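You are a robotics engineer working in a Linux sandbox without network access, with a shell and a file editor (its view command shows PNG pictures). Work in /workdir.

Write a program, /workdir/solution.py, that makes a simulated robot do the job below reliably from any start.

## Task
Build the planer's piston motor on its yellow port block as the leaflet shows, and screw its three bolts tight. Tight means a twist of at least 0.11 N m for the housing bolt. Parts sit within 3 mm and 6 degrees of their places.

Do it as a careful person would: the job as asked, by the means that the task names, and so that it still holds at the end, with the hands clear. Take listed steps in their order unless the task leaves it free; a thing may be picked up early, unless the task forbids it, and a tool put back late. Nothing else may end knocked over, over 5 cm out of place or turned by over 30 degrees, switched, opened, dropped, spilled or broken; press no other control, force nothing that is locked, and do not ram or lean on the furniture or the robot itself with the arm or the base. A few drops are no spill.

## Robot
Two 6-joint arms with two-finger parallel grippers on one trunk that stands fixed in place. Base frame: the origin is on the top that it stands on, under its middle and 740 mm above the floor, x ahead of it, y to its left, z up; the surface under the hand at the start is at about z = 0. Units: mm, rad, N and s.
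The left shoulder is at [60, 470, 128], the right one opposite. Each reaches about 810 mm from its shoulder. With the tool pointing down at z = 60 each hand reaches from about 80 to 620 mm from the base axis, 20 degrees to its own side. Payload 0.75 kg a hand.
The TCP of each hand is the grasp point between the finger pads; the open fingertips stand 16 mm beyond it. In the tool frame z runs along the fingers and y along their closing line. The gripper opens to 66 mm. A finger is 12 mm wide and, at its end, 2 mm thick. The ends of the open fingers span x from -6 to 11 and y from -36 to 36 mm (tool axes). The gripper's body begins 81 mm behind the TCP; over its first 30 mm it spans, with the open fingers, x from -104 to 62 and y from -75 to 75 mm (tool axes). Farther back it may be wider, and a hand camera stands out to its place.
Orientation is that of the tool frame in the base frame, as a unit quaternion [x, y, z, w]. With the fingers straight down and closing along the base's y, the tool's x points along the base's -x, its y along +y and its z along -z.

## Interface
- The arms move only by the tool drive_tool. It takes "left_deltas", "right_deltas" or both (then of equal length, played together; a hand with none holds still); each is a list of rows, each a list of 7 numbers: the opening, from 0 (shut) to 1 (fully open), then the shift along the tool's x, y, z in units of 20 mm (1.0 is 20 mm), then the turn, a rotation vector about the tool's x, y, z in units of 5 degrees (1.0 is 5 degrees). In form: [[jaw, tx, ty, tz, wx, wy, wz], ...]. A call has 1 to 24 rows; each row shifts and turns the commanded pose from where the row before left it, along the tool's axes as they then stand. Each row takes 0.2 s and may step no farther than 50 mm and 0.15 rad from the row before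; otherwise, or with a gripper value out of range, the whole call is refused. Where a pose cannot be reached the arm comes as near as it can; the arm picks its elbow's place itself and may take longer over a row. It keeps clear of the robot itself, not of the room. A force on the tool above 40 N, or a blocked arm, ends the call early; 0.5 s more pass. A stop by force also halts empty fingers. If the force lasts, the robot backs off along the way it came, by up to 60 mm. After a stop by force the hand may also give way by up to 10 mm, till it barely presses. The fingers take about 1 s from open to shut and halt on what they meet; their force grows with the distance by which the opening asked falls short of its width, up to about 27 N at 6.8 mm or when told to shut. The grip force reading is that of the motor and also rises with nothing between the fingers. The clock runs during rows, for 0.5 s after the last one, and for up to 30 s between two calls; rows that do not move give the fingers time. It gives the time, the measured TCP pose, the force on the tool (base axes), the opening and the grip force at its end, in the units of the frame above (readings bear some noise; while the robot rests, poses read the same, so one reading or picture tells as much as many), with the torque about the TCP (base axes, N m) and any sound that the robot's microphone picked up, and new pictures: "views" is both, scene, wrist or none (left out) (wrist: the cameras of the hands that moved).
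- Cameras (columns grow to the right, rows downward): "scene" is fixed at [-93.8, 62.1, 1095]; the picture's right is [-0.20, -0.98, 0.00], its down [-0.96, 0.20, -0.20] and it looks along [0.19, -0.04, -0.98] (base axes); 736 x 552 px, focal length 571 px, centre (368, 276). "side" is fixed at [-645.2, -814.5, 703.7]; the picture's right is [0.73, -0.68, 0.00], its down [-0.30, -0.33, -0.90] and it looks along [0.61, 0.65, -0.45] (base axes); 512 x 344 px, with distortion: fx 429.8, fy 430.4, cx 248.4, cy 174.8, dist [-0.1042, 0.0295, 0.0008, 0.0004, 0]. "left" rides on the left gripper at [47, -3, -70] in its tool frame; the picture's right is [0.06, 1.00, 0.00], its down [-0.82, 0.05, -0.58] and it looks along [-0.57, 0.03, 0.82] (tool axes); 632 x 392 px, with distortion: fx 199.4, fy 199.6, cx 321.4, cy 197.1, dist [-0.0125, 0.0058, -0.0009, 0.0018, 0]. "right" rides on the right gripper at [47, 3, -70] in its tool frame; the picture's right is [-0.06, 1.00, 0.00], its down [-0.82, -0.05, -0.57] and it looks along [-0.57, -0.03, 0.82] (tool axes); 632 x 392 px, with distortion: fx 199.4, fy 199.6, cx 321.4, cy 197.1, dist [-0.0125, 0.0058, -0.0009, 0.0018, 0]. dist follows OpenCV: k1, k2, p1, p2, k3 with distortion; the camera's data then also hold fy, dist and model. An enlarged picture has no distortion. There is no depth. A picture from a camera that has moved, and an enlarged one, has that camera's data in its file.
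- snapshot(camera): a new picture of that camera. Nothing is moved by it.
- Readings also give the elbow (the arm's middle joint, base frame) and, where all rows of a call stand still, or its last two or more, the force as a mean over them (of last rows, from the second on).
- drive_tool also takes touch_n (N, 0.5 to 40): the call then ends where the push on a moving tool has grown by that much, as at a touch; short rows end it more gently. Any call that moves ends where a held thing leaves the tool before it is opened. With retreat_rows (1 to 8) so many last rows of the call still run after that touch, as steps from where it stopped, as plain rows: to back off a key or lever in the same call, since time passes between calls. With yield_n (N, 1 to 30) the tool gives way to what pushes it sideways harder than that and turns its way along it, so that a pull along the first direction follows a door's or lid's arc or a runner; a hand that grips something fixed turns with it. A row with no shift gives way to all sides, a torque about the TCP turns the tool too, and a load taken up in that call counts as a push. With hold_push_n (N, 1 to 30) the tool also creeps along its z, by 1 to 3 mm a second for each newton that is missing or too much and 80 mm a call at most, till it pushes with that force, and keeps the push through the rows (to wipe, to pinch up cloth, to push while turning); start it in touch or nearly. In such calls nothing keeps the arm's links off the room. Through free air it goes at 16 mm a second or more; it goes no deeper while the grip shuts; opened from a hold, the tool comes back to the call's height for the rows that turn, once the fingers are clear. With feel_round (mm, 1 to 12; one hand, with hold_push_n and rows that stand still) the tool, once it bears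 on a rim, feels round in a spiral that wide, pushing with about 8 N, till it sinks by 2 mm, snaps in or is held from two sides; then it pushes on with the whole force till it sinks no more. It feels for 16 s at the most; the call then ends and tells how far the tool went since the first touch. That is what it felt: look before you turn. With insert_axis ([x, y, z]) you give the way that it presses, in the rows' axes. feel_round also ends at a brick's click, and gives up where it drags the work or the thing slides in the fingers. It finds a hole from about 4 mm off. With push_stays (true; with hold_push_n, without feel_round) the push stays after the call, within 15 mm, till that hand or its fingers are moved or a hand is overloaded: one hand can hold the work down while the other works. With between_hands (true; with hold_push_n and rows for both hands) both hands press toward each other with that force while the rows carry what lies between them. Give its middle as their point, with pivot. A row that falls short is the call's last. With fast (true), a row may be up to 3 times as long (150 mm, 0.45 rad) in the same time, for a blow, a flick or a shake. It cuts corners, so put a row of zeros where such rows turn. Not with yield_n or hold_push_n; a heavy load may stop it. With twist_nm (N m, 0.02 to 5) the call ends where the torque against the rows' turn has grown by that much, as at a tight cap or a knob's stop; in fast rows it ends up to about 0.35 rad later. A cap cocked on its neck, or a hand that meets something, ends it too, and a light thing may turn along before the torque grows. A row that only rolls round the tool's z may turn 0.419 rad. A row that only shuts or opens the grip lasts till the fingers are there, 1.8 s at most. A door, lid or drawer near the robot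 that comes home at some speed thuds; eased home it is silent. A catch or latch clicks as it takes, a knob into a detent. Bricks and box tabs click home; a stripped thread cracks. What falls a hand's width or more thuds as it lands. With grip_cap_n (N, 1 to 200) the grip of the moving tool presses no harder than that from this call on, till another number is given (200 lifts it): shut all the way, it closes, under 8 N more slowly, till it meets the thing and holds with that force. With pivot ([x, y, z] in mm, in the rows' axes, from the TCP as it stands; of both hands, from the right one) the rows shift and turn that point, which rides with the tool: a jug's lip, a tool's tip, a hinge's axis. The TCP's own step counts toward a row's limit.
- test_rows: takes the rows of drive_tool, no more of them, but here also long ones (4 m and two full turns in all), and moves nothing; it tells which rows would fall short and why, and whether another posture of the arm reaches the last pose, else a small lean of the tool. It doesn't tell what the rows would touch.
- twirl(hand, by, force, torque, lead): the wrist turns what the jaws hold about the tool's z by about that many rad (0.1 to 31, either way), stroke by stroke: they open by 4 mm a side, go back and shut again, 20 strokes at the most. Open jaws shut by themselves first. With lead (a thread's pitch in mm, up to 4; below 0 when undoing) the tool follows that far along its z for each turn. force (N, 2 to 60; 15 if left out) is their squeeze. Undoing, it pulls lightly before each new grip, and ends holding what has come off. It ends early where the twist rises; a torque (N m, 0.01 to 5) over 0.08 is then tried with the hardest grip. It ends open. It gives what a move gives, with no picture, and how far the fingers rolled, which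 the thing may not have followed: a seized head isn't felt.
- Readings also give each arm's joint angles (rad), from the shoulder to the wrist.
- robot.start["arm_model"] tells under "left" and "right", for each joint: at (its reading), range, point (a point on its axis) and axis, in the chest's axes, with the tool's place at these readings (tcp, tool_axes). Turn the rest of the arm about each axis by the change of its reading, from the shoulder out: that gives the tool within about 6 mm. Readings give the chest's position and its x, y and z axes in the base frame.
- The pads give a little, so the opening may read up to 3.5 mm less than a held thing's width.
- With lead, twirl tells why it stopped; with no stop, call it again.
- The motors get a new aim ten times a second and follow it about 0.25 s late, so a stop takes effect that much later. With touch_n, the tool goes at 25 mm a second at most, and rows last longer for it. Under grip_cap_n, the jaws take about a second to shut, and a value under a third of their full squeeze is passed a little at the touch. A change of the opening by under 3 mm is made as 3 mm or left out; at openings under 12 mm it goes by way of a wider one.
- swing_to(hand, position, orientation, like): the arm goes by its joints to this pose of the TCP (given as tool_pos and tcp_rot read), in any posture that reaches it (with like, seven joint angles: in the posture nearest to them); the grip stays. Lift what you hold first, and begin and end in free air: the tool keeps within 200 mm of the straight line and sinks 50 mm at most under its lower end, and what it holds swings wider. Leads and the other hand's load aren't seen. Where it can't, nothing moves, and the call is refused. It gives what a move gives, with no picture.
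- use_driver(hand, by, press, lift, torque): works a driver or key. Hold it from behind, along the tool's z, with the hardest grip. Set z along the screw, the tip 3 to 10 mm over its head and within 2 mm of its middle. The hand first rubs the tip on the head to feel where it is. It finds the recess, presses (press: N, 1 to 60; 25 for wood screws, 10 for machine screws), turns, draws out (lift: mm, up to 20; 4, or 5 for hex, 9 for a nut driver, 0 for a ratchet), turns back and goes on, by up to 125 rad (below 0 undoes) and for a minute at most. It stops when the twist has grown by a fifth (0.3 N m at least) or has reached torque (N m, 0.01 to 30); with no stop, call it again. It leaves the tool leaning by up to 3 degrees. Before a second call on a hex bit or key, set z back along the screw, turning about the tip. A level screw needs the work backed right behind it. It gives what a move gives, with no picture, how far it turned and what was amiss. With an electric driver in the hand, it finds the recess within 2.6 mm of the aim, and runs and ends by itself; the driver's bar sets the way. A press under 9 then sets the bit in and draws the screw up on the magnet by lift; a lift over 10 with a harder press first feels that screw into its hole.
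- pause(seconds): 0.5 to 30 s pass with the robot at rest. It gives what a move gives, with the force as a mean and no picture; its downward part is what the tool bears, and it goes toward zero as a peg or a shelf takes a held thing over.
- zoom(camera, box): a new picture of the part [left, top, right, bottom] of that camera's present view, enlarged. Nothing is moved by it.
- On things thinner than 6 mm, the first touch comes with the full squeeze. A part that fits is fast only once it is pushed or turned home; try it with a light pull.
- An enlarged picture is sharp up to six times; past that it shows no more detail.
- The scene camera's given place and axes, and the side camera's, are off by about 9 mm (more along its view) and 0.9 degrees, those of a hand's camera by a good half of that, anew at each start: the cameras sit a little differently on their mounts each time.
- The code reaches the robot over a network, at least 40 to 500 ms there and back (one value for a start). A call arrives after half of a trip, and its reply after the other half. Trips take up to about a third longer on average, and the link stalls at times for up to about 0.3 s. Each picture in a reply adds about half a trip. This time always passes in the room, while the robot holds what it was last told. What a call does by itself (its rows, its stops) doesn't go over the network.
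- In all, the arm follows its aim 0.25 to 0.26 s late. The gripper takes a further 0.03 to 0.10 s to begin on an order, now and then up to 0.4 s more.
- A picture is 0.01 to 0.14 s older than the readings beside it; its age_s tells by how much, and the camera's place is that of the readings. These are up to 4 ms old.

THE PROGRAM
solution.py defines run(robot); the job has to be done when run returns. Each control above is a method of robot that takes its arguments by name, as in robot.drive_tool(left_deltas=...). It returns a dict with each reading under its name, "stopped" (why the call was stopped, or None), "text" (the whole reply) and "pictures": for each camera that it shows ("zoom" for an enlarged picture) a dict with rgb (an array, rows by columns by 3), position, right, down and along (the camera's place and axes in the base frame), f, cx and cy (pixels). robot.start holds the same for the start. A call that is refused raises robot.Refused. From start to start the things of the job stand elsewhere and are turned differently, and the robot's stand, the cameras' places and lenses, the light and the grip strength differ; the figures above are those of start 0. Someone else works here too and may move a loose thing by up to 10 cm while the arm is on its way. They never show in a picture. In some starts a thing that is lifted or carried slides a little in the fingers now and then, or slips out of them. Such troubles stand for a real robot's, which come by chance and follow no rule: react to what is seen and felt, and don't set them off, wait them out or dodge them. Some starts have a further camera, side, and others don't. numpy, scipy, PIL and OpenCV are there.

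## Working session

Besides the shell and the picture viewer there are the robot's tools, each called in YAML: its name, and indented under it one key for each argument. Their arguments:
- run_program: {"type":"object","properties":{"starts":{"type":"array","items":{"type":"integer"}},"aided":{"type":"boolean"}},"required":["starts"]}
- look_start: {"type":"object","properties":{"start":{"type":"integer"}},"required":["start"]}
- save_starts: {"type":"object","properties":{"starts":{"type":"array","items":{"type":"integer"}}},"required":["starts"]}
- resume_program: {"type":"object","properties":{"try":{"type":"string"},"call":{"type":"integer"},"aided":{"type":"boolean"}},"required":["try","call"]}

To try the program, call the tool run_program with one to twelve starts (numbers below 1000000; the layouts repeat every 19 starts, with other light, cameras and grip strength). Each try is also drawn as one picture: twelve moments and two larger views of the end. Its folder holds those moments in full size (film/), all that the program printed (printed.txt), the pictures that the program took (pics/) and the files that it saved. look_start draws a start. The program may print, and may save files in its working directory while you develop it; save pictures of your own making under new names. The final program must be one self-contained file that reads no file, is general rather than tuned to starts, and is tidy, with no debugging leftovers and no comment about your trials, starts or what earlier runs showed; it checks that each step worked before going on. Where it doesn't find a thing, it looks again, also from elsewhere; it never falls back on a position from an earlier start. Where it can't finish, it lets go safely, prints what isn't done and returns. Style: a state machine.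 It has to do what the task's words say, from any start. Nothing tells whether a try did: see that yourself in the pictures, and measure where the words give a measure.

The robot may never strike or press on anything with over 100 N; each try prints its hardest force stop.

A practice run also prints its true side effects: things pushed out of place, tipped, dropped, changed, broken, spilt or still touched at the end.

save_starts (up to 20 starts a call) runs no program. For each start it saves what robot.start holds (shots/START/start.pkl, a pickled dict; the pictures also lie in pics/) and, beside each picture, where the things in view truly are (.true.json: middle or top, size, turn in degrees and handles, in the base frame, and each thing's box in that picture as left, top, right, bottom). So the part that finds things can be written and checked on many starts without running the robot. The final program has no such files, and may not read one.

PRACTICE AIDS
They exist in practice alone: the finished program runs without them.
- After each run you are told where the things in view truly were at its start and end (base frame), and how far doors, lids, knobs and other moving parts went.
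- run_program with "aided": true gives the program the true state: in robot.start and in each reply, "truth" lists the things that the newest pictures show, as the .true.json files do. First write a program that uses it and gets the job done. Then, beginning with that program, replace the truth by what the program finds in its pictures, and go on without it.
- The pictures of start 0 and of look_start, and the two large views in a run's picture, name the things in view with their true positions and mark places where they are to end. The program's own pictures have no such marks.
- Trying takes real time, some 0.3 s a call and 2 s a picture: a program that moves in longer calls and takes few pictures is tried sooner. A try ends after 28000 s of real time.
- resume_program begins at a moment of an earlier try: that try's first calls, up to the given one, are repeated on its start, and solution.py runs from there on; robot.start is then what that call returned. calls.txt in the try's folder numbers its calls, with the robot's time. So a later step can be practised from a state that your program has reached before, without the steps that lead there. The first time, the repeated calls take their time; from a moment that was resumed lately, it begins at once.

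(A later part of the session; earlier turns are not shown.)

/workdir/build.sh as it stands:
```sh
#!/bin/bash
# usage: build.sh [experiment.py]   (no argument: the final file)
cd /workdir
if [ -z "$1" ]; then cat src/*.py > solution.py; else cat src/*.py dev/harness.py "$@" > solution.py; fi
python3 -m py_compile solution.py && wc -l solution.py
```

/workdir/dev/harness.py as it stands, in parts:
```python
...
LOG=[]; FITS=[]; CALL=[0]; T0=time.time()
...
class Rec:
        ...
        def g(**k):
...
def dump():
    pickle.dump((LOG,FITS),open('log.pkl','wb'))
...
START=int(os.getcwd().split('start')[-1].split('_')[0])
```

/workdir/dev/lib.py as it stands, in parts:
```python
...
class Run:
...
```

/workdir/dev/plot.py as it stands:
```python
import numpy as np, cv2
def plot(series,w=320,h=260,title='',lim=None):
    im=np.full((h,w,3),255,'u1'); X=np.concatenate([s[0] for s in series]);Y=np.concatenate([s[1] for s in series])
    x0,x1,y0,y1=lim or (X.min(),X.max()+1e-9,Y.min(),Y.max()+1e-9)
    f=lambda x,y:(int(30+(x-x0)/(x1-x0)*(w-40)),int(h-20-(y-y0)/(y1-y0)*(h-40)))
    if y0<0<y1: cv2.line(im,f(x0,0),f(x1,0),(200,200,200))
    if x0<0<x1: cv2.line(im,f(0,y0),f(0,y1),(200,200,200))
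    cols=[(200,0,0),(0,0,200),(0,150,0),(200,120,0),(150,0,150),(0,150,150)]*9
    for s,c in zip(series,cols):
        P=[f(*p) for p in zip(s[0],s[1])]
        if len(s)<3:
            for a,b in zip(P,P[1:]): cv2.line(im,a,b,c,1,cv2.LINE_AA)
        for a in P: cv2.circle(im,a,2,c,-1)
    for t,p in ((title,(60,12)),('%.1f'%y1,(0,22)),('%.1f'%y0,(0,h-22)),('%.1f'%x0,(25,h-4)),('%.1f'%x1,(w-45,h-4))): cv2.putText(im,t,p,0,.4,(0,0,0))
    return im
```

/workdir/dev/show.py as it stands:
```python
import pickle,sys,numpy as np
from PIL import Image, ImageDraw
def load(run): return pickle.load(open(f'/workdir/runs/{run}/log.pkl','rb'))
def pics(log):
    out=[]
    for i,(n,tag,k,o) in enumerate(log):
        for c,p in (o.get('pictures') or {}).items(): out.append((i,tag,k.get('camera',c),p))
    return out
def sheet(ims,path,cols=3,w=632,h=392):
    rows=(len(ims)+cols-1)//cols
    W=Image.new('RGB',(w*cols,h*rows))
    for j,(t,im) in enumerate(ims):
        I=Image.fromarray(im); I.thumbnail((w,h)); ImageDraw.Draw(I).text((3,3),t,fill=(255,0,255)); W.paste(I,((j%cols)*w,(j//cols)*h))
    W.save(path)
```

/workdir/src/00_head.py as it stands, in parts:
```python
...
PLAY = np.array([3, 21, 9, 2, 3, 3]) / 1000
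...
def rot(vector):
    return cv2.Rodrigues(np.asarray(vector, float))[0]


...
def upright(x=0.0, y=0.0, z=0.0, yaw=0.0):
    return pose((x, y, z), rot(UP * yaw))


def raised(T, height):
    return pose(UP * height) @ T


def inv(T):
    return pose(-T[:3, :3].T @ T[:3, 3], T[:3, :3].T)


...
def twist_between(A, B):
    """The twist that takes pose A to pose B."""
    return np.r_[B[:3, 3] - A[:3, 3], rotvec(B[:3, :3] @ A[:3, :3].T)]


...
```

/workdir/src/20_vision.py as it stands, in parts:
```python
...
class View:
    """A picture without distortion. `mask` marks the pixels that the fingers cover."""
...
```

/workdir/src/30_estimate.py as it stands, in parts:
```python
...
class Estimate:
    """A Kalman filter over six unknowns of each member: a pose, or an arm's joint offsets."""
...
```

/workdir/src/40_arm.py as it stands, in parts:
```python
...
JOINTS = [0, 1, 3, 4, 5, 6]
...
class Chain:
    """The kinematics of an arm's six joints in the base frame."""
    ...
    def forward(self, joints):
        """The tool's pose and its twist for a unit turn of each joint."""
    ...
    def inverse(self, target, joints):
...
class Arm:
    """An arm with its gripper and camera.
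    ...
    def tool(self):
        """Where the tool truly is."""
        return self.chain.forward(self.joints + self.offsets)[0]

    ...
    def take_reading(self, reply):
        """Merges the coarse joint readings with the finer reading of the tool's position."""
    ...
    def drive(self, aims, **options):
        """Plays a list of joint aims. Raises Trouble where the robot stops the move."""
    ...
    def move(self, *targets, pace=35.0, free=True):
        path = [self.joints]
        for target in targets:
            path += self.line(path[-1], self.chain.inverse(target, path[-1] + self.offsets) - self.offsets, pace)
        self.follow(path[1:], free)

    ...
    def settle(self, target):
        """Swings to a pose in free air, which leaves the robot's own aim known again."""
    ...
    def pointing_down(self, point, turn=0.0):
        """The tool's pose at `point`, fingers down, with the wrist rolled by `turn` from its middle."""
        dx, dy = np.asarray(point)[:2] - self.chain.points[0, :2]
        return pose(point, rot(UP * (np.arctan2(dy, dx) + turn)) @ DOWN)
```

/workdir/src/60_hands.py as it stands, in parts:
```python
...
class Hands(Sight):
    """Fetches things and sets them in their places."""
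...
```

run_program:
  starts: [0]

```text
start 0: the program ran to its end; ended at 171 s after 122 calls; force stops 0; side effects: none; picture: runs/010_start0/film.png
truly, at the start (base frame, mm): valve plate middle [75.0, 145.0, 16.0], turned -70.0 degrees; cylinder barrel middle [175.0, 179.0, 24.0], turned -86.0 degrees; ball guide middle [295.0, 129.0, 7.0], turned -108.0 degrees; piston retainer middle [75.0, 235.0, 15.0], turned -90.0 degrees; motor piston middle [59.0, -169.0, 29.0], turned -90.0 degrees; motor piston middle [59.0, -215.0, 29.0], turned -90.0 degrees; motor piston middle [59.0, -261.0, 29.0], turned -90.0 degrees; motor piston middle [105.0, -169.0, 29.0], turned -90.0 degrees; motor piston middle [105.0, -215.0, 29.0], turned -90.0 degrees; motor piston middle [105.0, -261.0, 29.0], turned -90.0 degrees; motor piston middle [151.0, -169.0, 29.0], turned -90.0 degrees; motor piston middle [151.0, -215.0, 29.0], turned -90.0 degrees; motor piston middle [151.0, -261.0, 29.0], turned -90.0 degrees; drive shaft middle [250.0, -166.0, 58.0], turned -90.0 degrees; thrust plate middle [75.0, 325.0, 16.0], turned -90.0 degrees; motor housing middle [210.0, 320.0, 49.0], turned -80.0 degrees
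truly, at the end (base frame, mm): valve plate middle [75.0, 145.0, 16.0], turned -70.0 degrees; cylinder barrel middle [175.0, 179.0, 24.0], turned -86.0 degrees; ball guide middle [295.0, 129.0, 7.0], turned -108.0 degrees; piston retainer middle [75.0, 235.0, 15.0], turned -90.0 degrees; motor piston middle [59.0, -169.0, 29.0], turned -90.0 degrees; motor piston middle [59.0, -215.0, 29.0], turned -90.0 degrees; motor piston middle [59.0, -261.0, 29.0], turned -90.0 degrees; motor piston middle [105.0, -169.0, 29.0], turned -90.0 degrees; motor piston middle [105.0, -215.0, 29.0], turned -90.0 degrees; motor piston middle [105.0, -261.0, 29.0], turned -90.0 degrees; motor piston middle [151.0, -169.0, 29.0], turned -90.0 degrees; motor piston middle [151.0, -215.0, 29.0], turned -90.0 degrees; motor piston middle [151.0, -261.0, 29.0], turned -90.0 degrees; drive shaft middle [250.0, -166.0, 58.0], turned -90.0 degrees; thrust plate middle [75.0, 325.0, 16.0], turned -90.0 degrees; motor housing middle [210.0, 320.0, 49.0], turned -80.0 degrees
calls 122 wall 96 cpu 1
```

```bash
cd /workdir && cat > dev/c2.py <<'E'
from lib import *
from plot import plot
r=Run('010_start0')
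st=pickle.load(open('/workdir/shots/0/start.pkl','rb')); ch=Chain(st,'left')
L=[e for e in r.log if e[2]]
q=np.array([np.array(e[4]['left_joint angles'])[JOINTS] for e in L]); n=np.arange(len(L))
F=np.array([e[4]['left_force'] for e in L]); M=np.array([e[4]['left_ft_torque'] for e in L]); R=ch.forward(q[0])[0][:3,:3]
P=np.array([e[4]['left_tool_pos'] for e in L])
ims=[('',plot([(n,(F@R)[:,i]) for i in range(3)],760,300,'force tool xyz')),('',plot([(n,(M@R)[:,i]) for i in range(3)],760,300,'torque tool xyz')),
('',plot([(n,((P-P[0])@R)[:,i]) for i in range(3)],760,300,'pos tool xyz')),('',plot([(n,1000*(q-q[0])[:,i]) for i in range(5)],760,300,'joints r b g o m'))]
sheet(ims,'/workdir/pics/c1.png',2,760,300)
t=None
for i,e in enumerate(L):
    if e[2]!=t: t=e[2]; print(i,t)
print(L[0][4]['text'])
E
python3 dev/c2.py
```

```text
0 pause
12 zero
32 pause2
40 tiny
60 zero8
72 roll
92 roll0
112 pause3
time: 7.7
left_tool_pos: [211.5, 2.5, 127.6]
left_tcp_rot: [0.591, 0.807, 0.002, -0.002]
left_force: [-1.0, 5.2, -1.8]
left_mean force: [-1.55, 4.91, -2.19]
left_ft_torque: [-0.13, -0.01, 0.0]
left_grip_width: 66.0
left_grasp_force: 0.0
left_joint angles: [1.258, 0.494, 0.0, 1.197, -0.002, 1.454, -0.005]
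left_elbow: [120.0, 285.1, 363.9]
right_tool_pos: [279.4, -311.8, 353.1]
right_tcp_rot: [-0.001, 1.0, -0.003, -0.003]
right_force: [-0.3, -0.4, -0.4]
right_mean force: [-0.48, -0.25, -0.52]
right_ft_torque: [0.04, -0.03, 0.02]
right_grip_width: 66.0
right_grasp_force: 0.1
right_joint angles: [0.625, -0.208, 0.0, 1.37, -0.002, 1.988, 0.623]
right_elbow: [57.0, -471.9, 434.0]
chest position: [0.1, -0.1, 127.9]
chest axes: [[1.0, 0.0, 0.0], [0.0, 1.0, 0.0], [0.0, 0.0, 1.0]]
```

View /workdir/pics/c1.png

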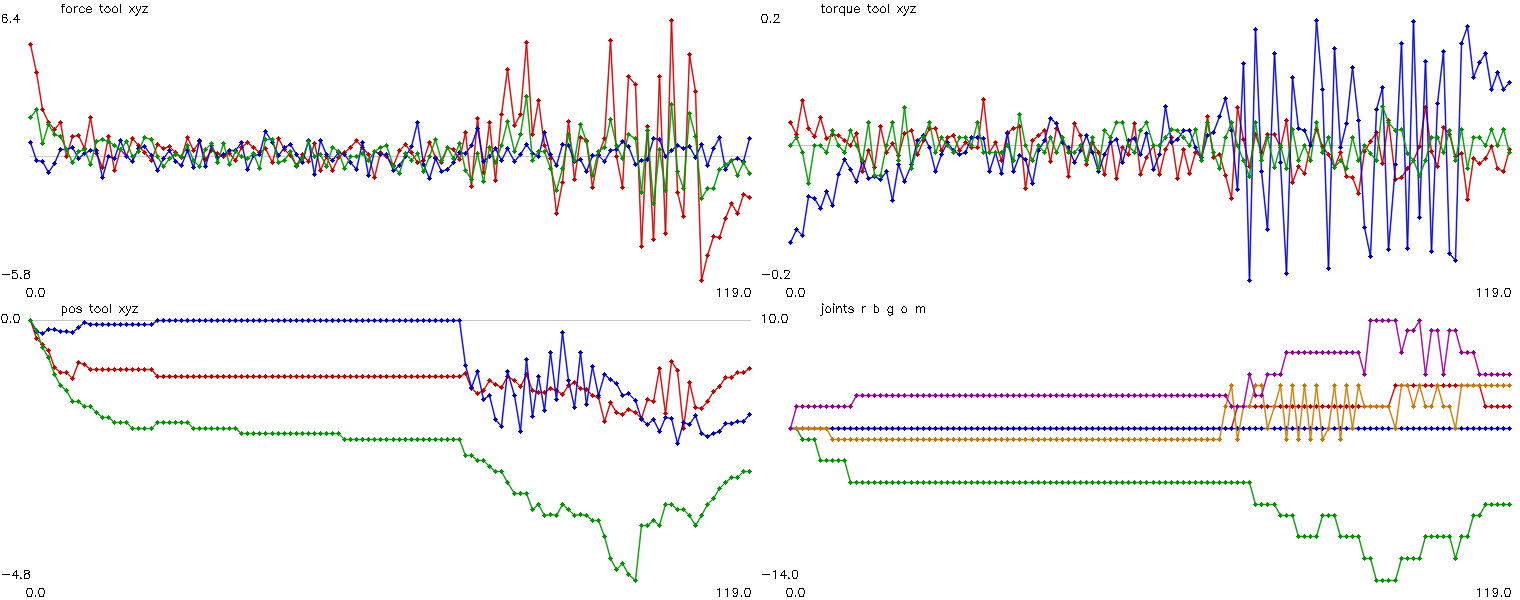

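```bash
cd /workdir && cat > dev/e8.py <<'E'
def dev_main(rob):
    S=Hands(rob); arm=S.left
    arm.settle(raised(arm.tool(),15)); arm.move(arm.pointing_down((300,300,230)),arm.pointing_down((210,0,200)),arm.pointing_down((210,0,130)))
    Z=[1,0,0,0,0,0,0]
    def rep(tag,n,f):
        rob.tag=tag
        for i in range(n): f(i)
    R=lambda a:[1,0,0,0,0,0,a]
    T=arm.chain.forward(arm.aim)[0]
    def sw(T): rob.swing_to(hand='left',position=T[:3,3].tolist(),like=np.insert(arm.aim,2,0).tolist(),orientation=Rotation.from_matrix(T[:3,:3]).as_quat().tolist())
    rep('pause',2,lambda i:rob.pause(seconds=5))
    if START==0:
        rep('1e-3',20,lambda i:rob.drive_tool(left_deltas=[R(1e-3*(-1)**i)]))
        rep('3e-3',20,lambda i:rob.drive_tool(left_deltas=[R(3e-3*(-1)**i)]))
        rep('1e-2',20,lambda i:rob.drive_tool(left_deltas=[R(1e-2*(-1)**i)]))
        rep('swing',20,lambda i:sw(T@upright(yaw=0.02*(i%2))))
        rep('tail12',20,lambda i:rob.drive_tool(left_deltas=[R(0.05*(-1)**i)]+[Z]*12))
        rep('head12',20,lambda i:rob.drive_tool(left_deltas=[Z]*12+[R(0.05*(-1)**i)]))
    else:
        rep('roll',60,lambda i:rob.drive_tool(left_deltas=[R(0.05*(-1)**i)]))
        rep('touch',30,lambda i:rob.drive_tool(left_deltas=[R(0.05*(-1)**i)],touch_n=20))
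        rep('fast',30,lambda i:rob.drive_tool(left_deltas=[R(0.05*(-1)**i)],fast=True))
        rep('jaw',10,lambda i:rob.drive_tool(left_deltas=[[0.5+0.2*(i%2),0,0,0,0,0,0]]))
E
./build.sh dev/e8.py
```

```text
1073 solution.py
```

run_program:
  starts: [0,1]

```text
start 0: the program ran to its end; ended at 241 s after 124 calls; force stops 0; side effects: none; picture: runs/011_start0/film.png
truly, at the start (base frame, mm): valve plate middle [75.0, 145.0, 16.0], turned -70.0 degrees; cylinder barrel middle [175.0, 179.0, 24.0], turned -86.0 degrees; ball guide middle [295.0, 129.0, 7.0], turned -108.0 degrees; piston retainer middle [75.0, 235.0, 15.0], turned -90.0 degrees; motor piston middle [59.0, -169.0, 29.0], turned -90.0 degrees; motor piston middle [59.0, -215.0, 29.0], turned -90.0 degrees; motor piston middle [59.0, -261.0, 29.0], turned -90.0 degrees; motor piston middle [105.0, -169.0, 29.0], turned -90.0 degrees; motor piston middle [105.0, -215.0, 29.0], turned -90.0 degrees; motor piston middle [105.0, -261.0, 29.0], turned -90.0 degrees; motor piston middle [151.0, -169.0, 29.0], turned -90.0 degrees; motor piston middle [151.0, -215.0, 29.0], turned -90.0 degrees; motor piston middle [151.0, -261.0, 29.0], turned -90.0 degrees; drive shaft middle [250.0, -166.0, 58.0], turned -90.0 degrees; thrust plate middle [75.0, 325.0, 16.0], turned -90.0 degrees; motor housing middle [210.0, 320.0, 49.0], turned -80.0 degrees
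truly, at the end (base frame, mm): valve plate middle [75.0, 145.0, 16.0], turned -70.0 degrees; cylinder barrel middle [175.0, 179.0, 24.0], turned -86.0 degrees; ball guide middle [295.0, 129.0, 7.0], turned -108.0 degrees; piston retainer middle [75.0, 235.0, 15.0], turned -90.0 degrees; motor piston middle [59.0, -169.0, 29.0], turned -90.0 degrees; motor piston middle [59.0, -215.0, 29.0], turned -90.0 degrees; motor piston middle [59.0, -261.0, 29.0], turned -90.0 degrees; motor piston middle [105.0, -169.0, 29.0], turned -90.0 degrees; motor piston middle [105.0, -215.0, 29.0], turned -90.0 degrees; motor piston middle [105.0, -261.0, 29.0], turned -90.0 degrees; motor piston middle [151.0, -169.0, 29.0], turned -90.0 degrees; motor piston middle [151.0, -215.0, 29.0], turned -90.0 degrees; motor piston middle [151.0, -261.0, 29.0], turned -90.0 degrees; drive shaft middle [250.0, -166.0, 58.0], turned -90.0 degrees; thrust plate middle [75.0, 325.0, 16.0], turned -90.0 degrees; motor housing middle [210.0, 320.0, 49.0], turned -80.0 degrees
calls 124 wall 108 cpu 1

start 1: the program ran to its end; ended at 135 s after 134 calls; force stops 0; side effects: none; picture: runs/011_start1/film.png
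truly, at the start (base frame, mm): valve plate middle [75.0, 145.0, 16.0], turned -70.0 degrees; cylinder barrel middle [180.0, 167.0, 24.0], turned -102.0 degrees; ball guide middle [262.0, 170.0, 7.0], turned -65.0 degrees; piston retainer middle [75.0, 235.0, 15.0], turned -90.0 degrees; motor piston middle [59.0, -169.0, 29.0], turned -90.0 degrees; motor piston middle [59.0, -215.0, 29.0], turned -90.0 degrees; motor piston middle [59.0, -261.0, 29.0], turned -90.0 degrees; motor piston middle [105.0, -169.0, 29.0], turned -90.0 degrees; motor piston middle [105.0, -215.0, 29.0], turned -90.0 degrees; motor piston middle [105.0, -261.0, 29.0], turned -90.0 degrees; motor piston middle [151.0, -169.0, 29.0], turned -90.0 degrees; motor piston middle [151.0, -215.0, 29.0], turned -90.0 degrees; motor piston middle [151.0, -261.0, 29.0], turned -90.0 degrees; drive shaft middle [250.0, -166.0, 58.0], turned -90.0 degrees; thrust plate middle [75.0, 325.0, 16.0], turned -90.0 degrees; motor housing middle [226.0, 285.0, 49.0], turned -89.0 degrees
truly, at the end (base frame, mm): valve plate middle [75.0, 145.0, 16.0], turned -70.0 degrees; cylinder barrel middle [180.0, 167.0, 24.0], turned -102.0 degrees; ball guide middle [262.0, 170.0, 7.0], turned -65.0 degrees; piston retainer middle [75.0, 235.0, 15.0], turned -90.0 degrees; motor piston middle [59.0, -169.0, 29.0], turned -90.0 degrees; motor piston middle [59.0, -215.0, 29.0], turned -90.0 degrees; motor piston middle [59.0, -261.0, 29.0], turned -90.0 degrees; motor piston middle [105.0, -169.0, 29.0], turned -90.0 degrees; motor piston middle [105.0, -215.0, 29.0], turned -90.0 degrees; motor piston middle [105.0, -261.0, 29.0], turned -90.0 degrees; motor piston middle [151.0, -169.0, 29.0], turned -90.0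 degrees; motor piston middle [151.0, -215.0, 29.0], turned -90.0 degrees; motor piston middle [151.0, -261.0, 29.0], turned -90.0 degrees; drive shaft middle [250.0, -166.0, 58.0], turned -90.0 degrees; thrust plate middle [75.0, 325.0, 16.0], turned -90.0 degrees; motor housing middle [226.0, 285.0, 49.0], turned -89.0 degrees
calls 134 wall 67 cpu 1
```

```bash
cd /workdir && cat > dev/c2.py <<'E'
from lib import *
from plot import plot
ims=[]
st=pickle.load(open('/workdir/shots/0/start.pkl','rb')); ch=Chain(st,'left')
for name in sys.argv[1:]:
    r=Run(name)
    L=[e for e in r.log if e[2]]
    q=np.array([np.array(e[4]['left_joint angles'])[JOINTS] for e in L]); n=np.arange(len(L))
    F=np.array([e[4]['left_force'] for e in L]); M=np.array([e[4]['left_ft_torque'] for e in L]); R=ch.forward(q[0])[0][:3,:3]
    P=np.array([e[4]['left_tool_pos'] for e in L])
    ims+=[('',plot([(n,(F@R)[:,i]) for i in range(3)],760,240,'force tool xyz')),('',plot([(n,(M@R)[:,i]) for i in range(3)],760,240,'torque tool xyz')),
    ('',plot([(n,((P-P[0])@R)[:,i]) for i in range(3)],760,240,'pos tool xyz')),('',plot([(n,1000*(q-q[0])[:,i]) for i in range(5)],760,240,'joints r b g o m'))]
    t=None
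    for i,e in enumerate(L):
        if e[2]!=t: t=e[2]; print(i,t,end='; ')
    print(np.round(np.diff([e[4]['time'] for e in L])[::10],1))
sheet(ims,'/workdir/pics/c1.png',2,760,240)
E
python3 dev/c2.py 011_start0 011_start1
```

```text
0 pause; 2 1e-3; 22 3e-3; 42 1e-2; 62 swing; 82 tail12; 102 head12; [5.8 1.1 1.  1.1 1.  1.  1.1 1.  1.1 3.4 3.4 3.4 3.5]
0 pause; 2 roll; 62 touch; 92 fast; 122 jaw; [5.7 0.9 0.8 0.8 0.9 0.8 0.9 0.9 0.9 0.9 0.9 0.9 0.9 1.1]
```

View /workdir/pics/c1.png

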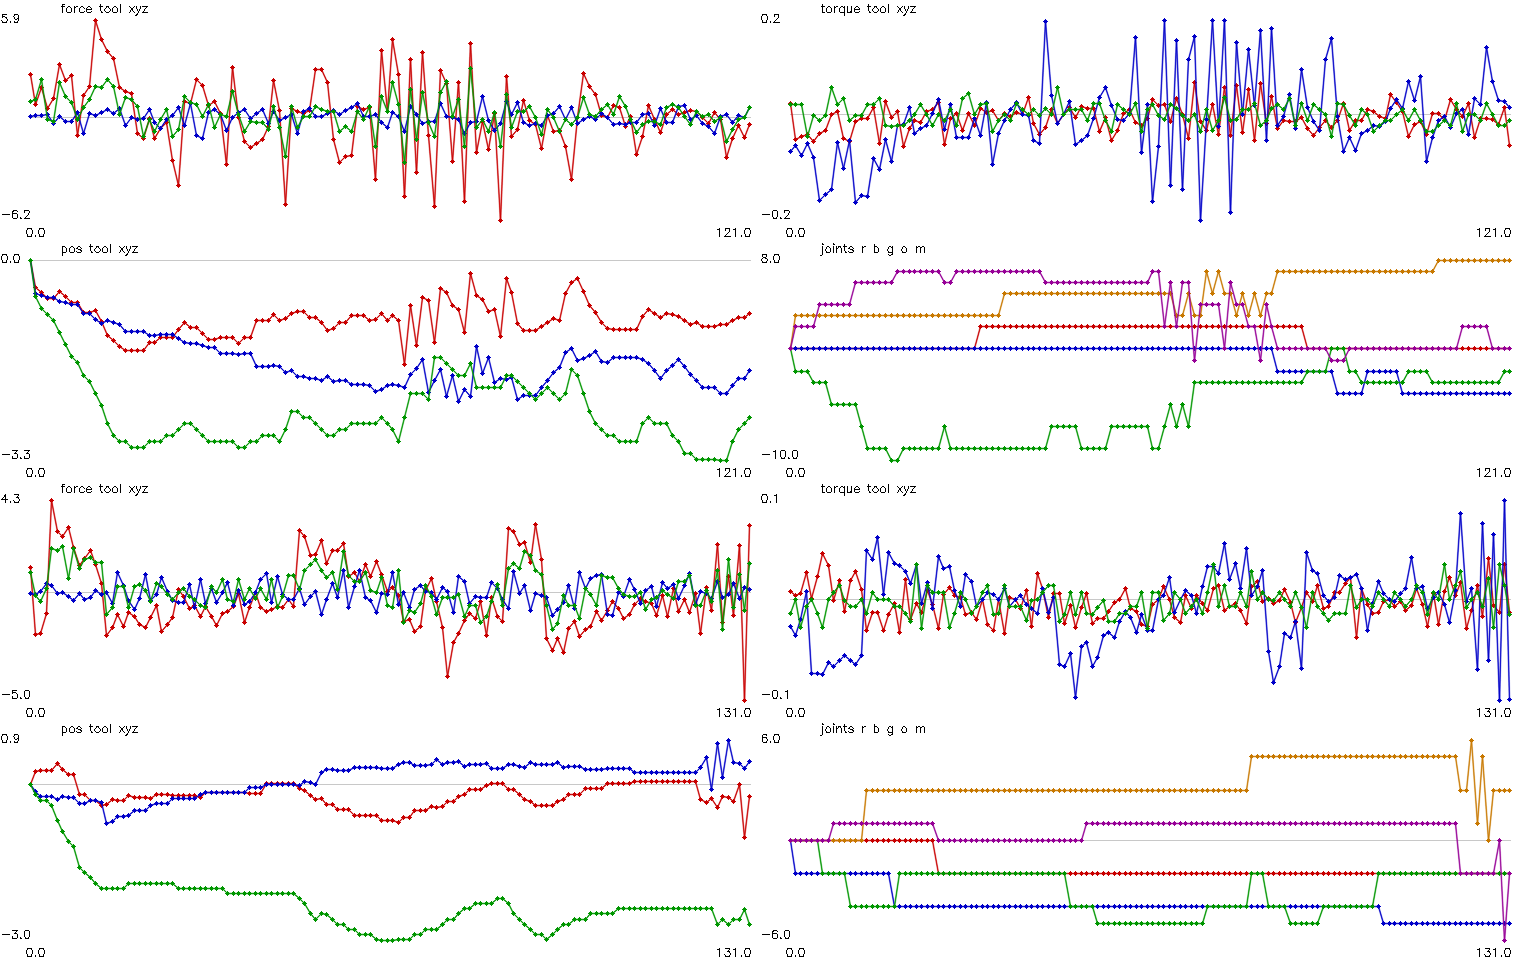

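```bash
cd /workdir && cat > dev/e8.py <<'E'
def dev_main(rob):
    S=Hands(rob); arm=S.left if START%2==0 else S.right; sg=1 if arm is S.left else -1
    arm.settle(raised(arm.tool(),15)); arm.move(arm.pointing_down((300,sg*300,230)),arm.pointing_down((210,0,200)),arm.pointing_down((210,0,150)))
    rob.pause(seconds=15); a0=arm.aim.copy(); g=np.random.default_rng(START); rob.tag='x'
    for i in range(170):
        n=int(g.integers(1,5)); amp=g.uniform(-1.6,1.6,6)*PLAY*np.array([2,1,1,2,2,2])*(g.random(6)<0.6)
        aims=[a0+amp]*n+[a0]
        arm.drive(aims); LOG[-1][4]['aims']=aims; LOG[-1][4]['side']=arm.name
E
./build.sh dev/e8.py
```

```text
1058 solution.py
```

run_program:
  starts: [0,3]

```text
start 0: the program ran to its end; ended at 288 s after 173 calls; force stops 0; side effects: none; picture: runs/012_start0/film.png
truly, at the start (base frame, mm): valve plate middle [75.0, 145.0, 16.0], turned -70.0 degrees; cylinder barrel middle [175.0, 179.0, 24.0], turned -86.0 degrees; ball guide middle [295.0, 129.0, 7.0], turned -108.0 degrees; piston retainer middle [75.0, 235.0, 15.0], turned -90.0 degrees; motor piston middle [59.0, -169.0, 29.0], turned -90.0 degrees; motor piston middle [59.0, -215.0, 29.0], turned -90.0 degrees; motor piston middle [59.0, -261.0, 29.0], turned -90.0 degrees; motor piston middle [105.0, -169.0, 29.0], turned -90.0 degrees; motor piston middle [105.0, -215.0, 29.0], turned -90.0 degrees; motor piston middle [105.0, -261.0, 29.0], turned -90.0 degrees; motor piston middle [151.0, -169.0, 29.0], turned -90.0 degrees; motor piston middle [151.0, -215.0, 29.0], turned -90.0 degrees; motor piston middle [151.0, -261.0, 29.0], turned -90.0 degrees; drive shaft middle [250.0, -166.0, 58.0], turned -90.0 degrees; thrust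 plate middle [75.0, 325.0, 16.0], turned -90.0 degrees; motor housing middle [210.0, 320.0, 49.0], turned -80.0 degrees
truly, at the end (base frame, mm): valve plate middle [75.0, 145.0, 16.0], turned -70.0 degrees; cylinder barrel middle [175.0, 179.0, 24.0], turned -86.0 degrees; ball guide middle [295.0, 129.0, 7.0], turned -108.0 degrees; piston retainer middle [75.0, 235.0, 15.0], turned -90.0 degrees; motor piston middle [59.0, -169.0, 29.0], turned -90.0 degrees; motor piston middle [59.0, -215.0, 29.0], turned -90.0 degrees; motor piston middle [59.0, -261.0, 29.0], turned -90.0 degrees; motor piston middle [105.0, -169.0, 29.0], turned -90.0 degrees; motor piston middle [105.0, -215.0, 29.0], turned -90.0 degrees; motor piston middle [105.0, -261.0, 29.0], turned -90.0 degrees; motor piston middle [151.0, -169.0, 29.0], turned -90.0 degrees; motor piston middle [151.0, -215.0, 29.0], turned -90.0 degrees; motor piston middle [151.0, -261.0, 29.0], turned -90.0 degrees; drive shaft middle [250.0, -166.0, 58.0], turned -90.0 degrees; thrust plate middle [75.0, 325.0, 16.0], turned -90.0 degrees; motor housing middle [210.0, 320.0, 49.0], turned -80.0 degrees
calls 173 wall 143 cpu 1

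start 3: the program ran to its end; ended at 318 s after 173 calls; force stops 0; side effects: none; picture: runs/012_start3/film.png
truly, at the start (base frame, mm): valve plate middle [75.0, 145.0, 16.0], turned -70.0 degrees; cylinder barrel middle [174.0, 146.0, 24.0], turned -76.0 degrees; ball guide middle [307.0, 158.0, 7.0], turned -117.0 degrees; piston retainer middle [75.0, 235.0, 15.0], turned -90.0 degrees; motor piston middle [59.0, -169.0, 29.0], turned -90.0 degrees; motor piston middle [59.0, -215.0, 29.0], turned -90.0 degrees; motor piston middle [59.0, -261.0, 29.0], turned -90.0 degrees; motor piston middle [105.0, -169.0, 29.0], turned -90.0 degrees; motor piston middle [105.0, -215.0, 29.0], turned -90.0 degrees; motor piston middle [105.0, -261.0, 29.0], turned -90.0 degrees; motor piston middle [151.0, -169.0, 29.0], turned -90.0 degrees; motor piston middle [151.0, -215.0, 29.0], turned -90.0 degrees; motor piston middle [151.0, -261.0, 29.0], turned -90.0 degrees; drive shaft middle [250.0, -166.0, 58.0], turned -90.0 degrees; thrust plate middle [75.0, 325.0, 16.0], turned -90.0 degrees; motor housing middle [290.0, 276.0, 49.0], turned -80.0 degrees
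truly, at the end (base frame, mm): valve plate middle [75.0, 145.0, 16.0], turned -70.0 degrees; cylinder barrel middle [174.0, 146.0, 24.0], turned -76.0 degrees; ball guide middle [307.0, 158.0, 7.0], turned -117.0 degrees; piston retainer middle [75.0, 235.0, 15.0], turned -90.0 degrees; motor piston middle [59.0, -169.0, 29.0], turned -90.0 degrees; motor piston middle [59.0, -215.0, 29.0], turned -90.0 degrees; motor piston middle [59.0, -261.0, 29.0], turned -90.0 degrees; motor piston middle [105.0, -169.0, 29.0], turned -90.0 degrees; motor piston middle [105.0, -215.0, 29.0], turned -90.0 degrees; motor piston middle [105.0, -261.0, 29.0], turned -90.0 degrees; motor piston middle [151.0, -169.0, 29.0], turned -90.0 degrees; motor piston middle [151.0, -215.0, 29.0], turned -90.0 degrees; drive shaft middle [250.0, -166.0, 58.0], turned -90.0 degrees; thrust plate middle [75.0, 325.0, 16.0], turned -90.0 degrees; motor housing middle [290.0, 276.0, 49.0], turned -80.0 degrees; housing bolt middle [250.0, -304.0, 54.0], turned -90.0 degrees
calls 173 wall 158 cpu 1
```

```bash
cd /workdir && cat > dev/c3.py <<'E'
from lib import *
from plot import plot
from scipy.optimize import least_squares
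ims=[]
def fine(ch,st,side,e):
    r=e[4]; q=np.array(r[side+'_joint angles'])[JOINTS]; c=q.copy(); el0=np.array(st[side+'_elbow'])
    def f(q):
        T=ch.forward(q)[0]; E=ch.points[2].copy()
        for j in (1,0): E=ch.points[j]+rot(ch.axes[j]*(q[j]-ch.zero[j]))@(E-ch.points[j])
        return T[:3,3],E
    def res(q):
        p,E=f(q); return np.r_[(p-r[side+'_tool_pos'])/0.05,(E-r[side+'_elbow']-f0)/0.05,(q-c)/0.0005]
    f0=BIAS.setdefault(side,f(q)[1]-r[side+'_elbow'])
    return least_squares(res,q,x_scale=1e-3).x
for name in sys.argv[1:]:
    BIAS={}
    r=Run(name); st=pickle.load(open('/workdir/shots/%s/start.pkl'%name.split('start')[1],'rb'))
    L=[e for e in r.log if e[2]]; side=L[0][4]['side']; ch=Chain(st,side)
    q=np.array([fine(ch,st,side,e) for e in L]); a0=L[0][4]['aims'][-1]
    amp=np.array([e[4]['aims'][0]-a0 for e in L])*1000; n=np.array([len(e[4]['aims'])-1 for e in L]); q=(q-a0)*1000; t=np.array([e[4]['time'] for e in L])
    pickle.dump((amp,n,q,t),open('/workdir/dev/%s.pkl'%name,'wb'))
    print(q.mean(0),q.std(0))
    for j in range(6):
        x=amp[1:,j]-(q[:-1,j]-q[:,j].mean()); y=np.diff(q[:,j])
        ims.append(('',plot([(x[n[1:]==k],y[n[1:]==k],0) for k in (1,2,3,4)],500,250,'j%d dq vs offset; rows r b g o'%j)))
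sheet(ims,'/workdir/pics/c1.png',3,500,250)
E
python3 dev/c3.py 012_start0 012_start3
```

```text
[ 0.57 22.3   7.14 -1.67  1.01  1.2 ] [2.19 4.79 4.89 2.04 3.04 2.53]
[-0.6  19.56  5.59 -1.4   2.17 -0.71] [2.27 5.77 4.79 2.02 3.28 2.34]
```

View /workdir/pics/c1.png

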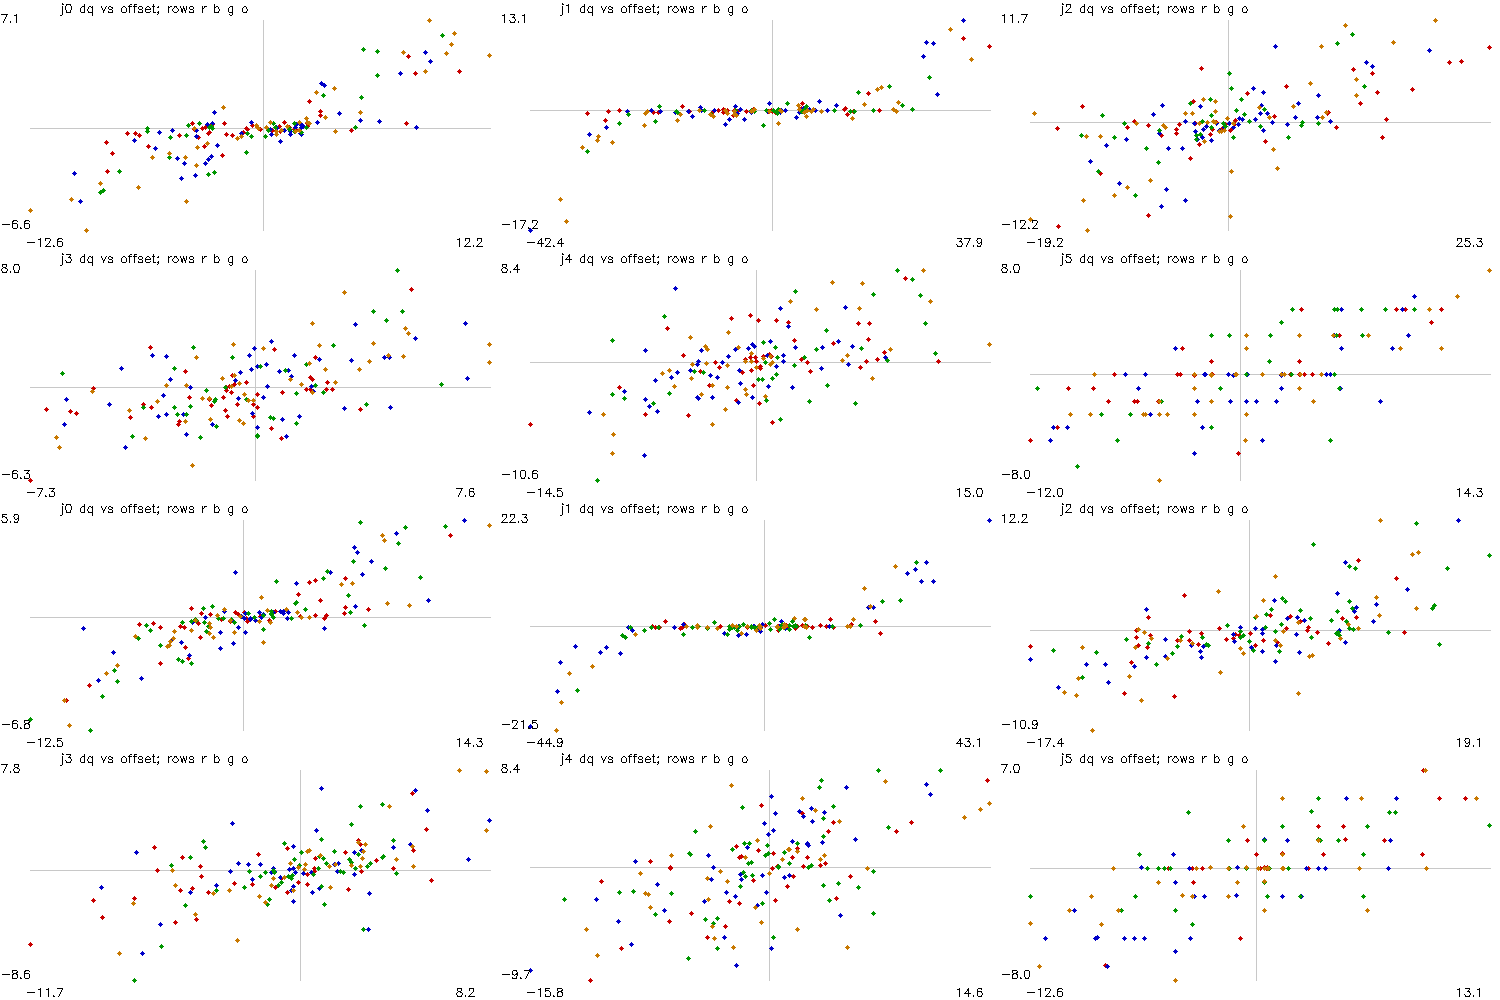

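```bash
cd /workdir && cat > dev/c4.py <<'E'
from lib import *
from scipy.optimize import least_squares
for name in ('012_start0','012_start3'):
    amp,n,q,t=pickle.load(open('/workdir/dev/%s.pkl'%name,'rb')); R=[]
    for j in range(6):
        def model(p):
            s,b,c=p; x=q[:-1,j]; u=amp[1:,j]+s
            x=np.clip(x,u-b,u+b); x=np.clip(x,s-b,s+b); return x+(s-x)*c
        f=least_squares(lambda p:model(p)-q[1:,j],[q[:,j].mean(),PLAY[j]*1000,0.1]); R.append(f.fun); print(j,f.x,f.fun.std().round(2))
    R=np.array(R); print(np.corrcoef(R))
    print('lag1',[np.corrcoef(r[1:],r[:-1])[0,1].round(2) for r in R])
    print('vs amp\n',np.corrcoef(R,amp[1:].T)[:6,6:])
    print('vs n',[[R[j][n[1:]==k].std().round(1) for k in (1,2,3,4)] for j in (2,3,4)])
E
python3 dev/c4.py
```

```text
0 [0.77 2.85 0.13] 1.13
1 [24.34 24.2   0.03] 1.43
2 [6.8  8.83 0.16] 3.42
3 [-1.5   2.87  0.45] 1.79
4 [0.83 5.37 0.33] 2.56
5 [1.06 3.72 0.4 ] 1.96
[[ 1.   -0.1  -0.04 -0.51 -0.07  0.39]
 [-0.1   1.   -0.23 -0.06  0.2   0.01]
 [-0.04 -0.23  1.    0.09 -0.57  0.07]
 [-0.51 -0.06  0.09  1.   -0.03 -0.21]
 [-0.07  0.2  -0.57 -0.03  1.   -0.13]
 [ 0.39  0.01  0.07 -0.21 -0.13  1.  ]]
lag1 [np.float64(0.15), np.float64(0.0), np.float64(0.26), np.float64(0.0), np.float64(0.04), np.float64(0.12)]
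vs amp
 [[-0.05  0.09 -0.06  0.08 -0.06 -0.06]
 [ 0.04 -0.14  0.09 -0.05  0.13 -0.05]
 [ 0.07  0.07 -0.11 -0.1  -0.14  0.07]
 [ 0.02 -0.06  0.   -0.13 -0.01  0.03]
 [-0.1  -0.28 -0.09  0.13 -0.07  0.05]
 [ 0.06  0.01  0.11  0.03  0.01 -0.08]]
vs n [[np.float64(3.5), np.float64(2.9), np.float64(3.1), np.float64(3.9)], [np.float64(1.5), np.float64(1.7), np.float64(2.3), np.float64(1.7)], [np.float64(2.5), np.float64(2.0), np.float64(3.0), np.float64(2.8)]]
0 [-0.92  3.23  0.15] 1.1
1 [23.13 21.33  0.04] 1.51
2 [6.01 7.29 0.12] 2.84
3 [-1.05  2.52  0.37] 1.77
4 [2.29 3.11 0.52] 3.09
5 [-0.64  2.91  0.33] 1.87
[[ 1.    0.04  0.04 -0.48  0.05  0.38]
 [ 0.04  1.   -0.3  -0.05  0.2   0.07]
 [ 0.04 -0.3   1.   -0.04 -0.59 -0.02]
 [-0.48 -0.05 -0.04  1.   -0.03 -0.28]
 [ 0.05  0.2  -0.59 -0.03  1.    0.03]
 [ 0.38  0.07 -0.02 -0.28  0.03  1.  ]]
lag1 [np.float64(0.3), np.float64(0.1), np.float64(0.22), np.float64(0.04), np.float64(0.15), np.float64(0.19)]
vs amp
 [[-0.02  0.09  0.04  0.03 -0.12 -0.06]
 [ 0.06  0.01 -0.04  0.09 -0.02  0.02]
 [-0.05 -0.02 -0.06  0.14  0.1   0.14]
 [-0.18  0.    0.07  0.    0.11  0.06]
 [-0.01 -0.12 -0.09 -0.06 -0.1  -0.06]
 [ 0.17 -0.06 -0.06  0.06 -0.08 -0.08]]
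vs n [[np.float64(2.4), np.float64(2.4), np.float64(3.2), np.float64(3.2)], [np.float64(1.6), np.float64(1.8), np.float64(1.8), np.float64(1.9)], [np.float64(2.2), np.float64(3.1), np.float64(3.2), np.float64(3.6)]]
```

```bash
cd /workdir && cat >> dev/c4.py <<'E'
    r=Run(name); L=[e for e in r.log if e[2]]; side=L[0][4]['side']; st=pickle.load(open('/workdir/shots/%s/start.pkl'%name.split('start')[1],'rb')); ch=Chain(st,side)
    T,J=ch.forward(L[0][4]['aims'][-1]); A=np.kron(np.eye(2),T[:3,:3].T)
    W=np.array([np.r_[e[4][side+'_force'],e[4][side+'_ft_torque']] for e in L])@A.T
    X=np.c_[np.ones(len(q)-1),q[:-1],amp[1:],W[:-1]]
    tw=(q/1000)@J.T@A.T*np.array([1,1,1,1000,1000,1000])
    print('tw std',tw.std(0))
    for nm,Y in (('R',R.T),('W',W[1:]),('tw',tw[1:])):
        c=np.linalg.lstsq(X,Y,rcond=None)[0]; print(nm,'std',Y.std(0),'->',(Y-X@c).std(0))
    print('resid in tool axes',((R.T/1000)@J.T@A.T*np.array([1,1,1,1000,1000,1000])).std(0))
E
python3 dev/c4.py | grep -E "std|resid"
```

```text
tw std [0.9  0.97 2.33 2.01 5.86 2.98]
R std [1.13 1.43 3.42 1.79 2.56 1.96] -> [1.07 1.36 2.97 1.74 2.28 1.84]
W std [3.47 0.49 1.38 0.03 0.11 0.02] -> [2.96 0.46 1.19 0.03 0.1  0.02]
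tw std [0.9  0.97 2.32 2.02 5.83 2.99] -> [0.48 0.5  1.2  1.69 2.77 1.8 ]
resid in tool axes [0.61 0.48 1.1  1.78 3.07 1.84]
tw std [0.94 1.13 2.92 2.01 6.79 3.12]
R std [1.1  1.51 2.84 1.77 3.09 1.87] -> [1.02 1.45 2.56 1.66 2.86 1.76]
W std [3.32 0.53 1.28 0.03 0.09 0.02] -> [2.72 0.49 0.99 0.03 0.08 0.02]
tw std [0.94 1.13 2.92 2.01 6.8  3.12] -> [0.47 0.5  1.41 1.69 3.53 1.68]
resid in tool axes [0.56 0.49 0.95 1.75 2.98 1.77]
```

```bash
cd /workdir && python3 - <<'E'
import json,glob
seen={}
for f in sorted(glob.glob('shots/*/pics/*.true.json')):
    d=json.load(open(f)); 
    for t in (d if isinstance(d,list) else d.get('things',d.get('truth'))):
        if t['name'] not in seen: seen[t['name']]=t; print({k:v for k,v in t.items() if k!='box'})
E
cat > dev/c5.py <<'E'
from lib import *
r=Run('008_start2'); st=pickle.load(open('/workdir/shots/2/start.pkl','rb'))
z=[e for e in r.log if e[1]=='zoom'][-3]; print(z[3],z[4])
E
python3 dev/c5.py
```

```text
{'name': 'valve plate', 'centre': [75.0, 145.0, 16.0], 'size': [59.0, 59.0, 5.0], 'yaw': -70.0, 'tilt': 0, 'foot_top_z': [13.0, 18.0]}
{'name': 'cylinder barrel', 'centre': [175.0, 179.0, 24.0], 'size': [60.0, 60.0, 48.0], 'yaw': -86.0, 'tilt': 0, 'foot_top_z': [0.0, 48.0]}
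{'name': 'ball guide', 'centre': [295.0, 129.0, 7.0], 'size': [29.0, 29.0, 14.0], 'yaw': -108.0, 'tilt': 0, 'foot_top_z': [0.0, 14.0]}
{'name': 'piston retainer', 'centre': [75.0, 235.0, 15.0], 'size': [60.0, 60.0, 4.0], 'yaw': -90.0, 'tilt': 0, 'foot_top_z': [13.0, 17.0]}
{'name': 'motor piston', 'centre': [59.0, -169.0, 29.0], 'size': [14.0, 14.0, 49.0], 'yaw': -90.0, 'tilt': 0, 'foot_top_z': [4.0, 53.0]}
{'name': 'drive shaft', 'centre': [250.0, -166.0, 58.0], 'size': [19.0, 19.0, 107.0], 'yaw': -90.0, 'tilt': 0, 'foot_top_z': [4.0, 111.0]}
{'name': 'thrust plate', 'centre': [75.0, 325.0, 16.0], 'size': [59.0, 59.0, 5.0], 'yaw': -90.0, 'tilt': 0, 'foot_top_z': [13.0, 18.0]}
{'name': 'motor housing', 'centre': [210.0, 320.0, 49.0], 'size': [101.0, 97.0, 98.0], 'yaw': -80.0, 'tilt': 0, 'foot_top_z': [0.0, 98.0]}
{'camera': 'right', 'box': [224, 102, 405, 214]} {'stopped': None, 'text': '3.46 times; it has an f, cx and cy of its own', '3.46 times; it has an f, cx and cy of its own': '', 'cam': {'position': array([  96.1, -254.1,  126.4]), 'right': array([-1.  ,  0.06, -0.04]), 'down': array([0.03, 0.8 , 0.6 ]), 'along': array([ 0.07,  0.59, -0.8 ]), 'f': 690.3, 'cx': 340.9, 'cy': 330.3, 'age_s': 0.023, 'call': 44}}
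```

```bash
cd /workdir && cat > dev/c5.py <<'E'
from lib import *
r=Run('008_start2'); st=pickle.load(open('/workdir/shots/2/start.pkl','rb'))
class Rb: start=st
E=Estimate(); arms={s:Arm(Rb,s,E) for s in ('left','right')}
z=[e for e in r.log if e[1]=='zoom'][-3]; print(z[4]['cam']['position'].tolist(),z[4]['cam']['right'].tolist())
for e in r.log:
    if e[1] in('drive_tool','swing_to'):
        for a in arms.values(): a.take_reading(e[4])
    elif e[1]=='zoom' and e[3]['camera'] in arms:
        a=arms[e[3]['camera']]; p=dict(e[4]['cam']); p['rgb']=np.zeros((4,4,3),'u1'); v=View(p)
        T=a.chain.forward(a.joints)[0]; d=twist_between(T@a.mount,v.given); print(e[0],a.name,d[:3],1000*d[3:],1000*(a.chain.inverse(v.given@inv(a.mount),a.joints)-a.joints))
E
python3 dev/c5.py
```

```text
[96.1, -254.1, 126.4] [-0.9971, 0.0635, -0.0425]
13 right [-0.27  0.66 -0.09] [ 1.09 -1.57  0.23] [ 1.31  1.43 -2.22 -1.15 -0.72  1.  ]
14 right [-0.27  0.66 -0.09] [ 1.11 -1.57  0.2 ] [ 1.3   1.41 -2.2  -1.14 -0.76  1.03]
16 right [-0.85  0.79  0.17] [ 0.88 -0.71  0.28] [ 2.22  1.51 -3.13 -0.54  0.71  1.96]
18 right [-0.14  0.41  0.22] [-0.59 -0.62 -0.31] [ 0.67  1.51 -3.23 -0.78  2.18  0.93]
20 right [-0.46  0.7   0.09] [ 1.07 -0.12 -1.21] [ 1.93  1.62 -1.84 -0.15 -0.67  3.21]
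22 right [-1.15  0.48  0.26] [1.73 0.12 0.68] [ 4.36  0.11 -1.16  0.26 -0.43  3.67]
25 right [-0.65  0.85  0.36] [ 1.11  0.1  -0.89] [ 2.89  0.38 -1.76  0.71  0.73  3.62]
27 right [-0.95  0.78 -0.06] [ 1.1  -1.37  0.21] [ 4.32 -0.47  0.65 -0.67 -1.6   4.34]
30 left [ 0.38 -1.3  -0.27] [ 0.03 -0.13  0.09] [ 0.08  6.21 -9.41 -0.13  3.19  0.15]
31 left [ 0.38 -1.3  -0.27] [-0.18 -0.14  0.2 ] [ 0.06  6.09 -9.24 -0.08  2.93  0.25]
33 left [-0.11 -0.36  0.25] [-0.49  0.68  0.64] [ 0.16  0.99 -2.46  0.8   1.23  0.68]
35 left [-0.17 -1.28  0.06] [0.31 1.66 0.3 ] [ 0.64  5.14 -8.8   1.52  4.47  0.6 ]
38 right [-0.67  0.91 -0.02] [ 3.05 -1.09  1.14] [ 3.46  1.21 -1.55 -1.03 -2.64  2.9 ]
40 right [-0.85  0.82  0.27] [ 1.13 -0.07 -0.31] [ 3.47  1.2  -2.52 -0.09  0.41  3.8 ]
44 right [-0.32  0.66  0.06] [ 1.18 -0.35 -0.3 ] [ 1.58  1.16 -1.72 -0.34 -0.57  2.11]
49 right [-0.38  0.92 -0.12] [ 1.77 -1.    0.62] [ 2.36  2.03 -2.   -1.14 -1.8   2.51]
51 right [-0.57  0.74  0.2 ] [ 0.85 -0.89 -0.8 ] [ 2.78  1.4  -2.25 -1.03  0.09  4.05]
```

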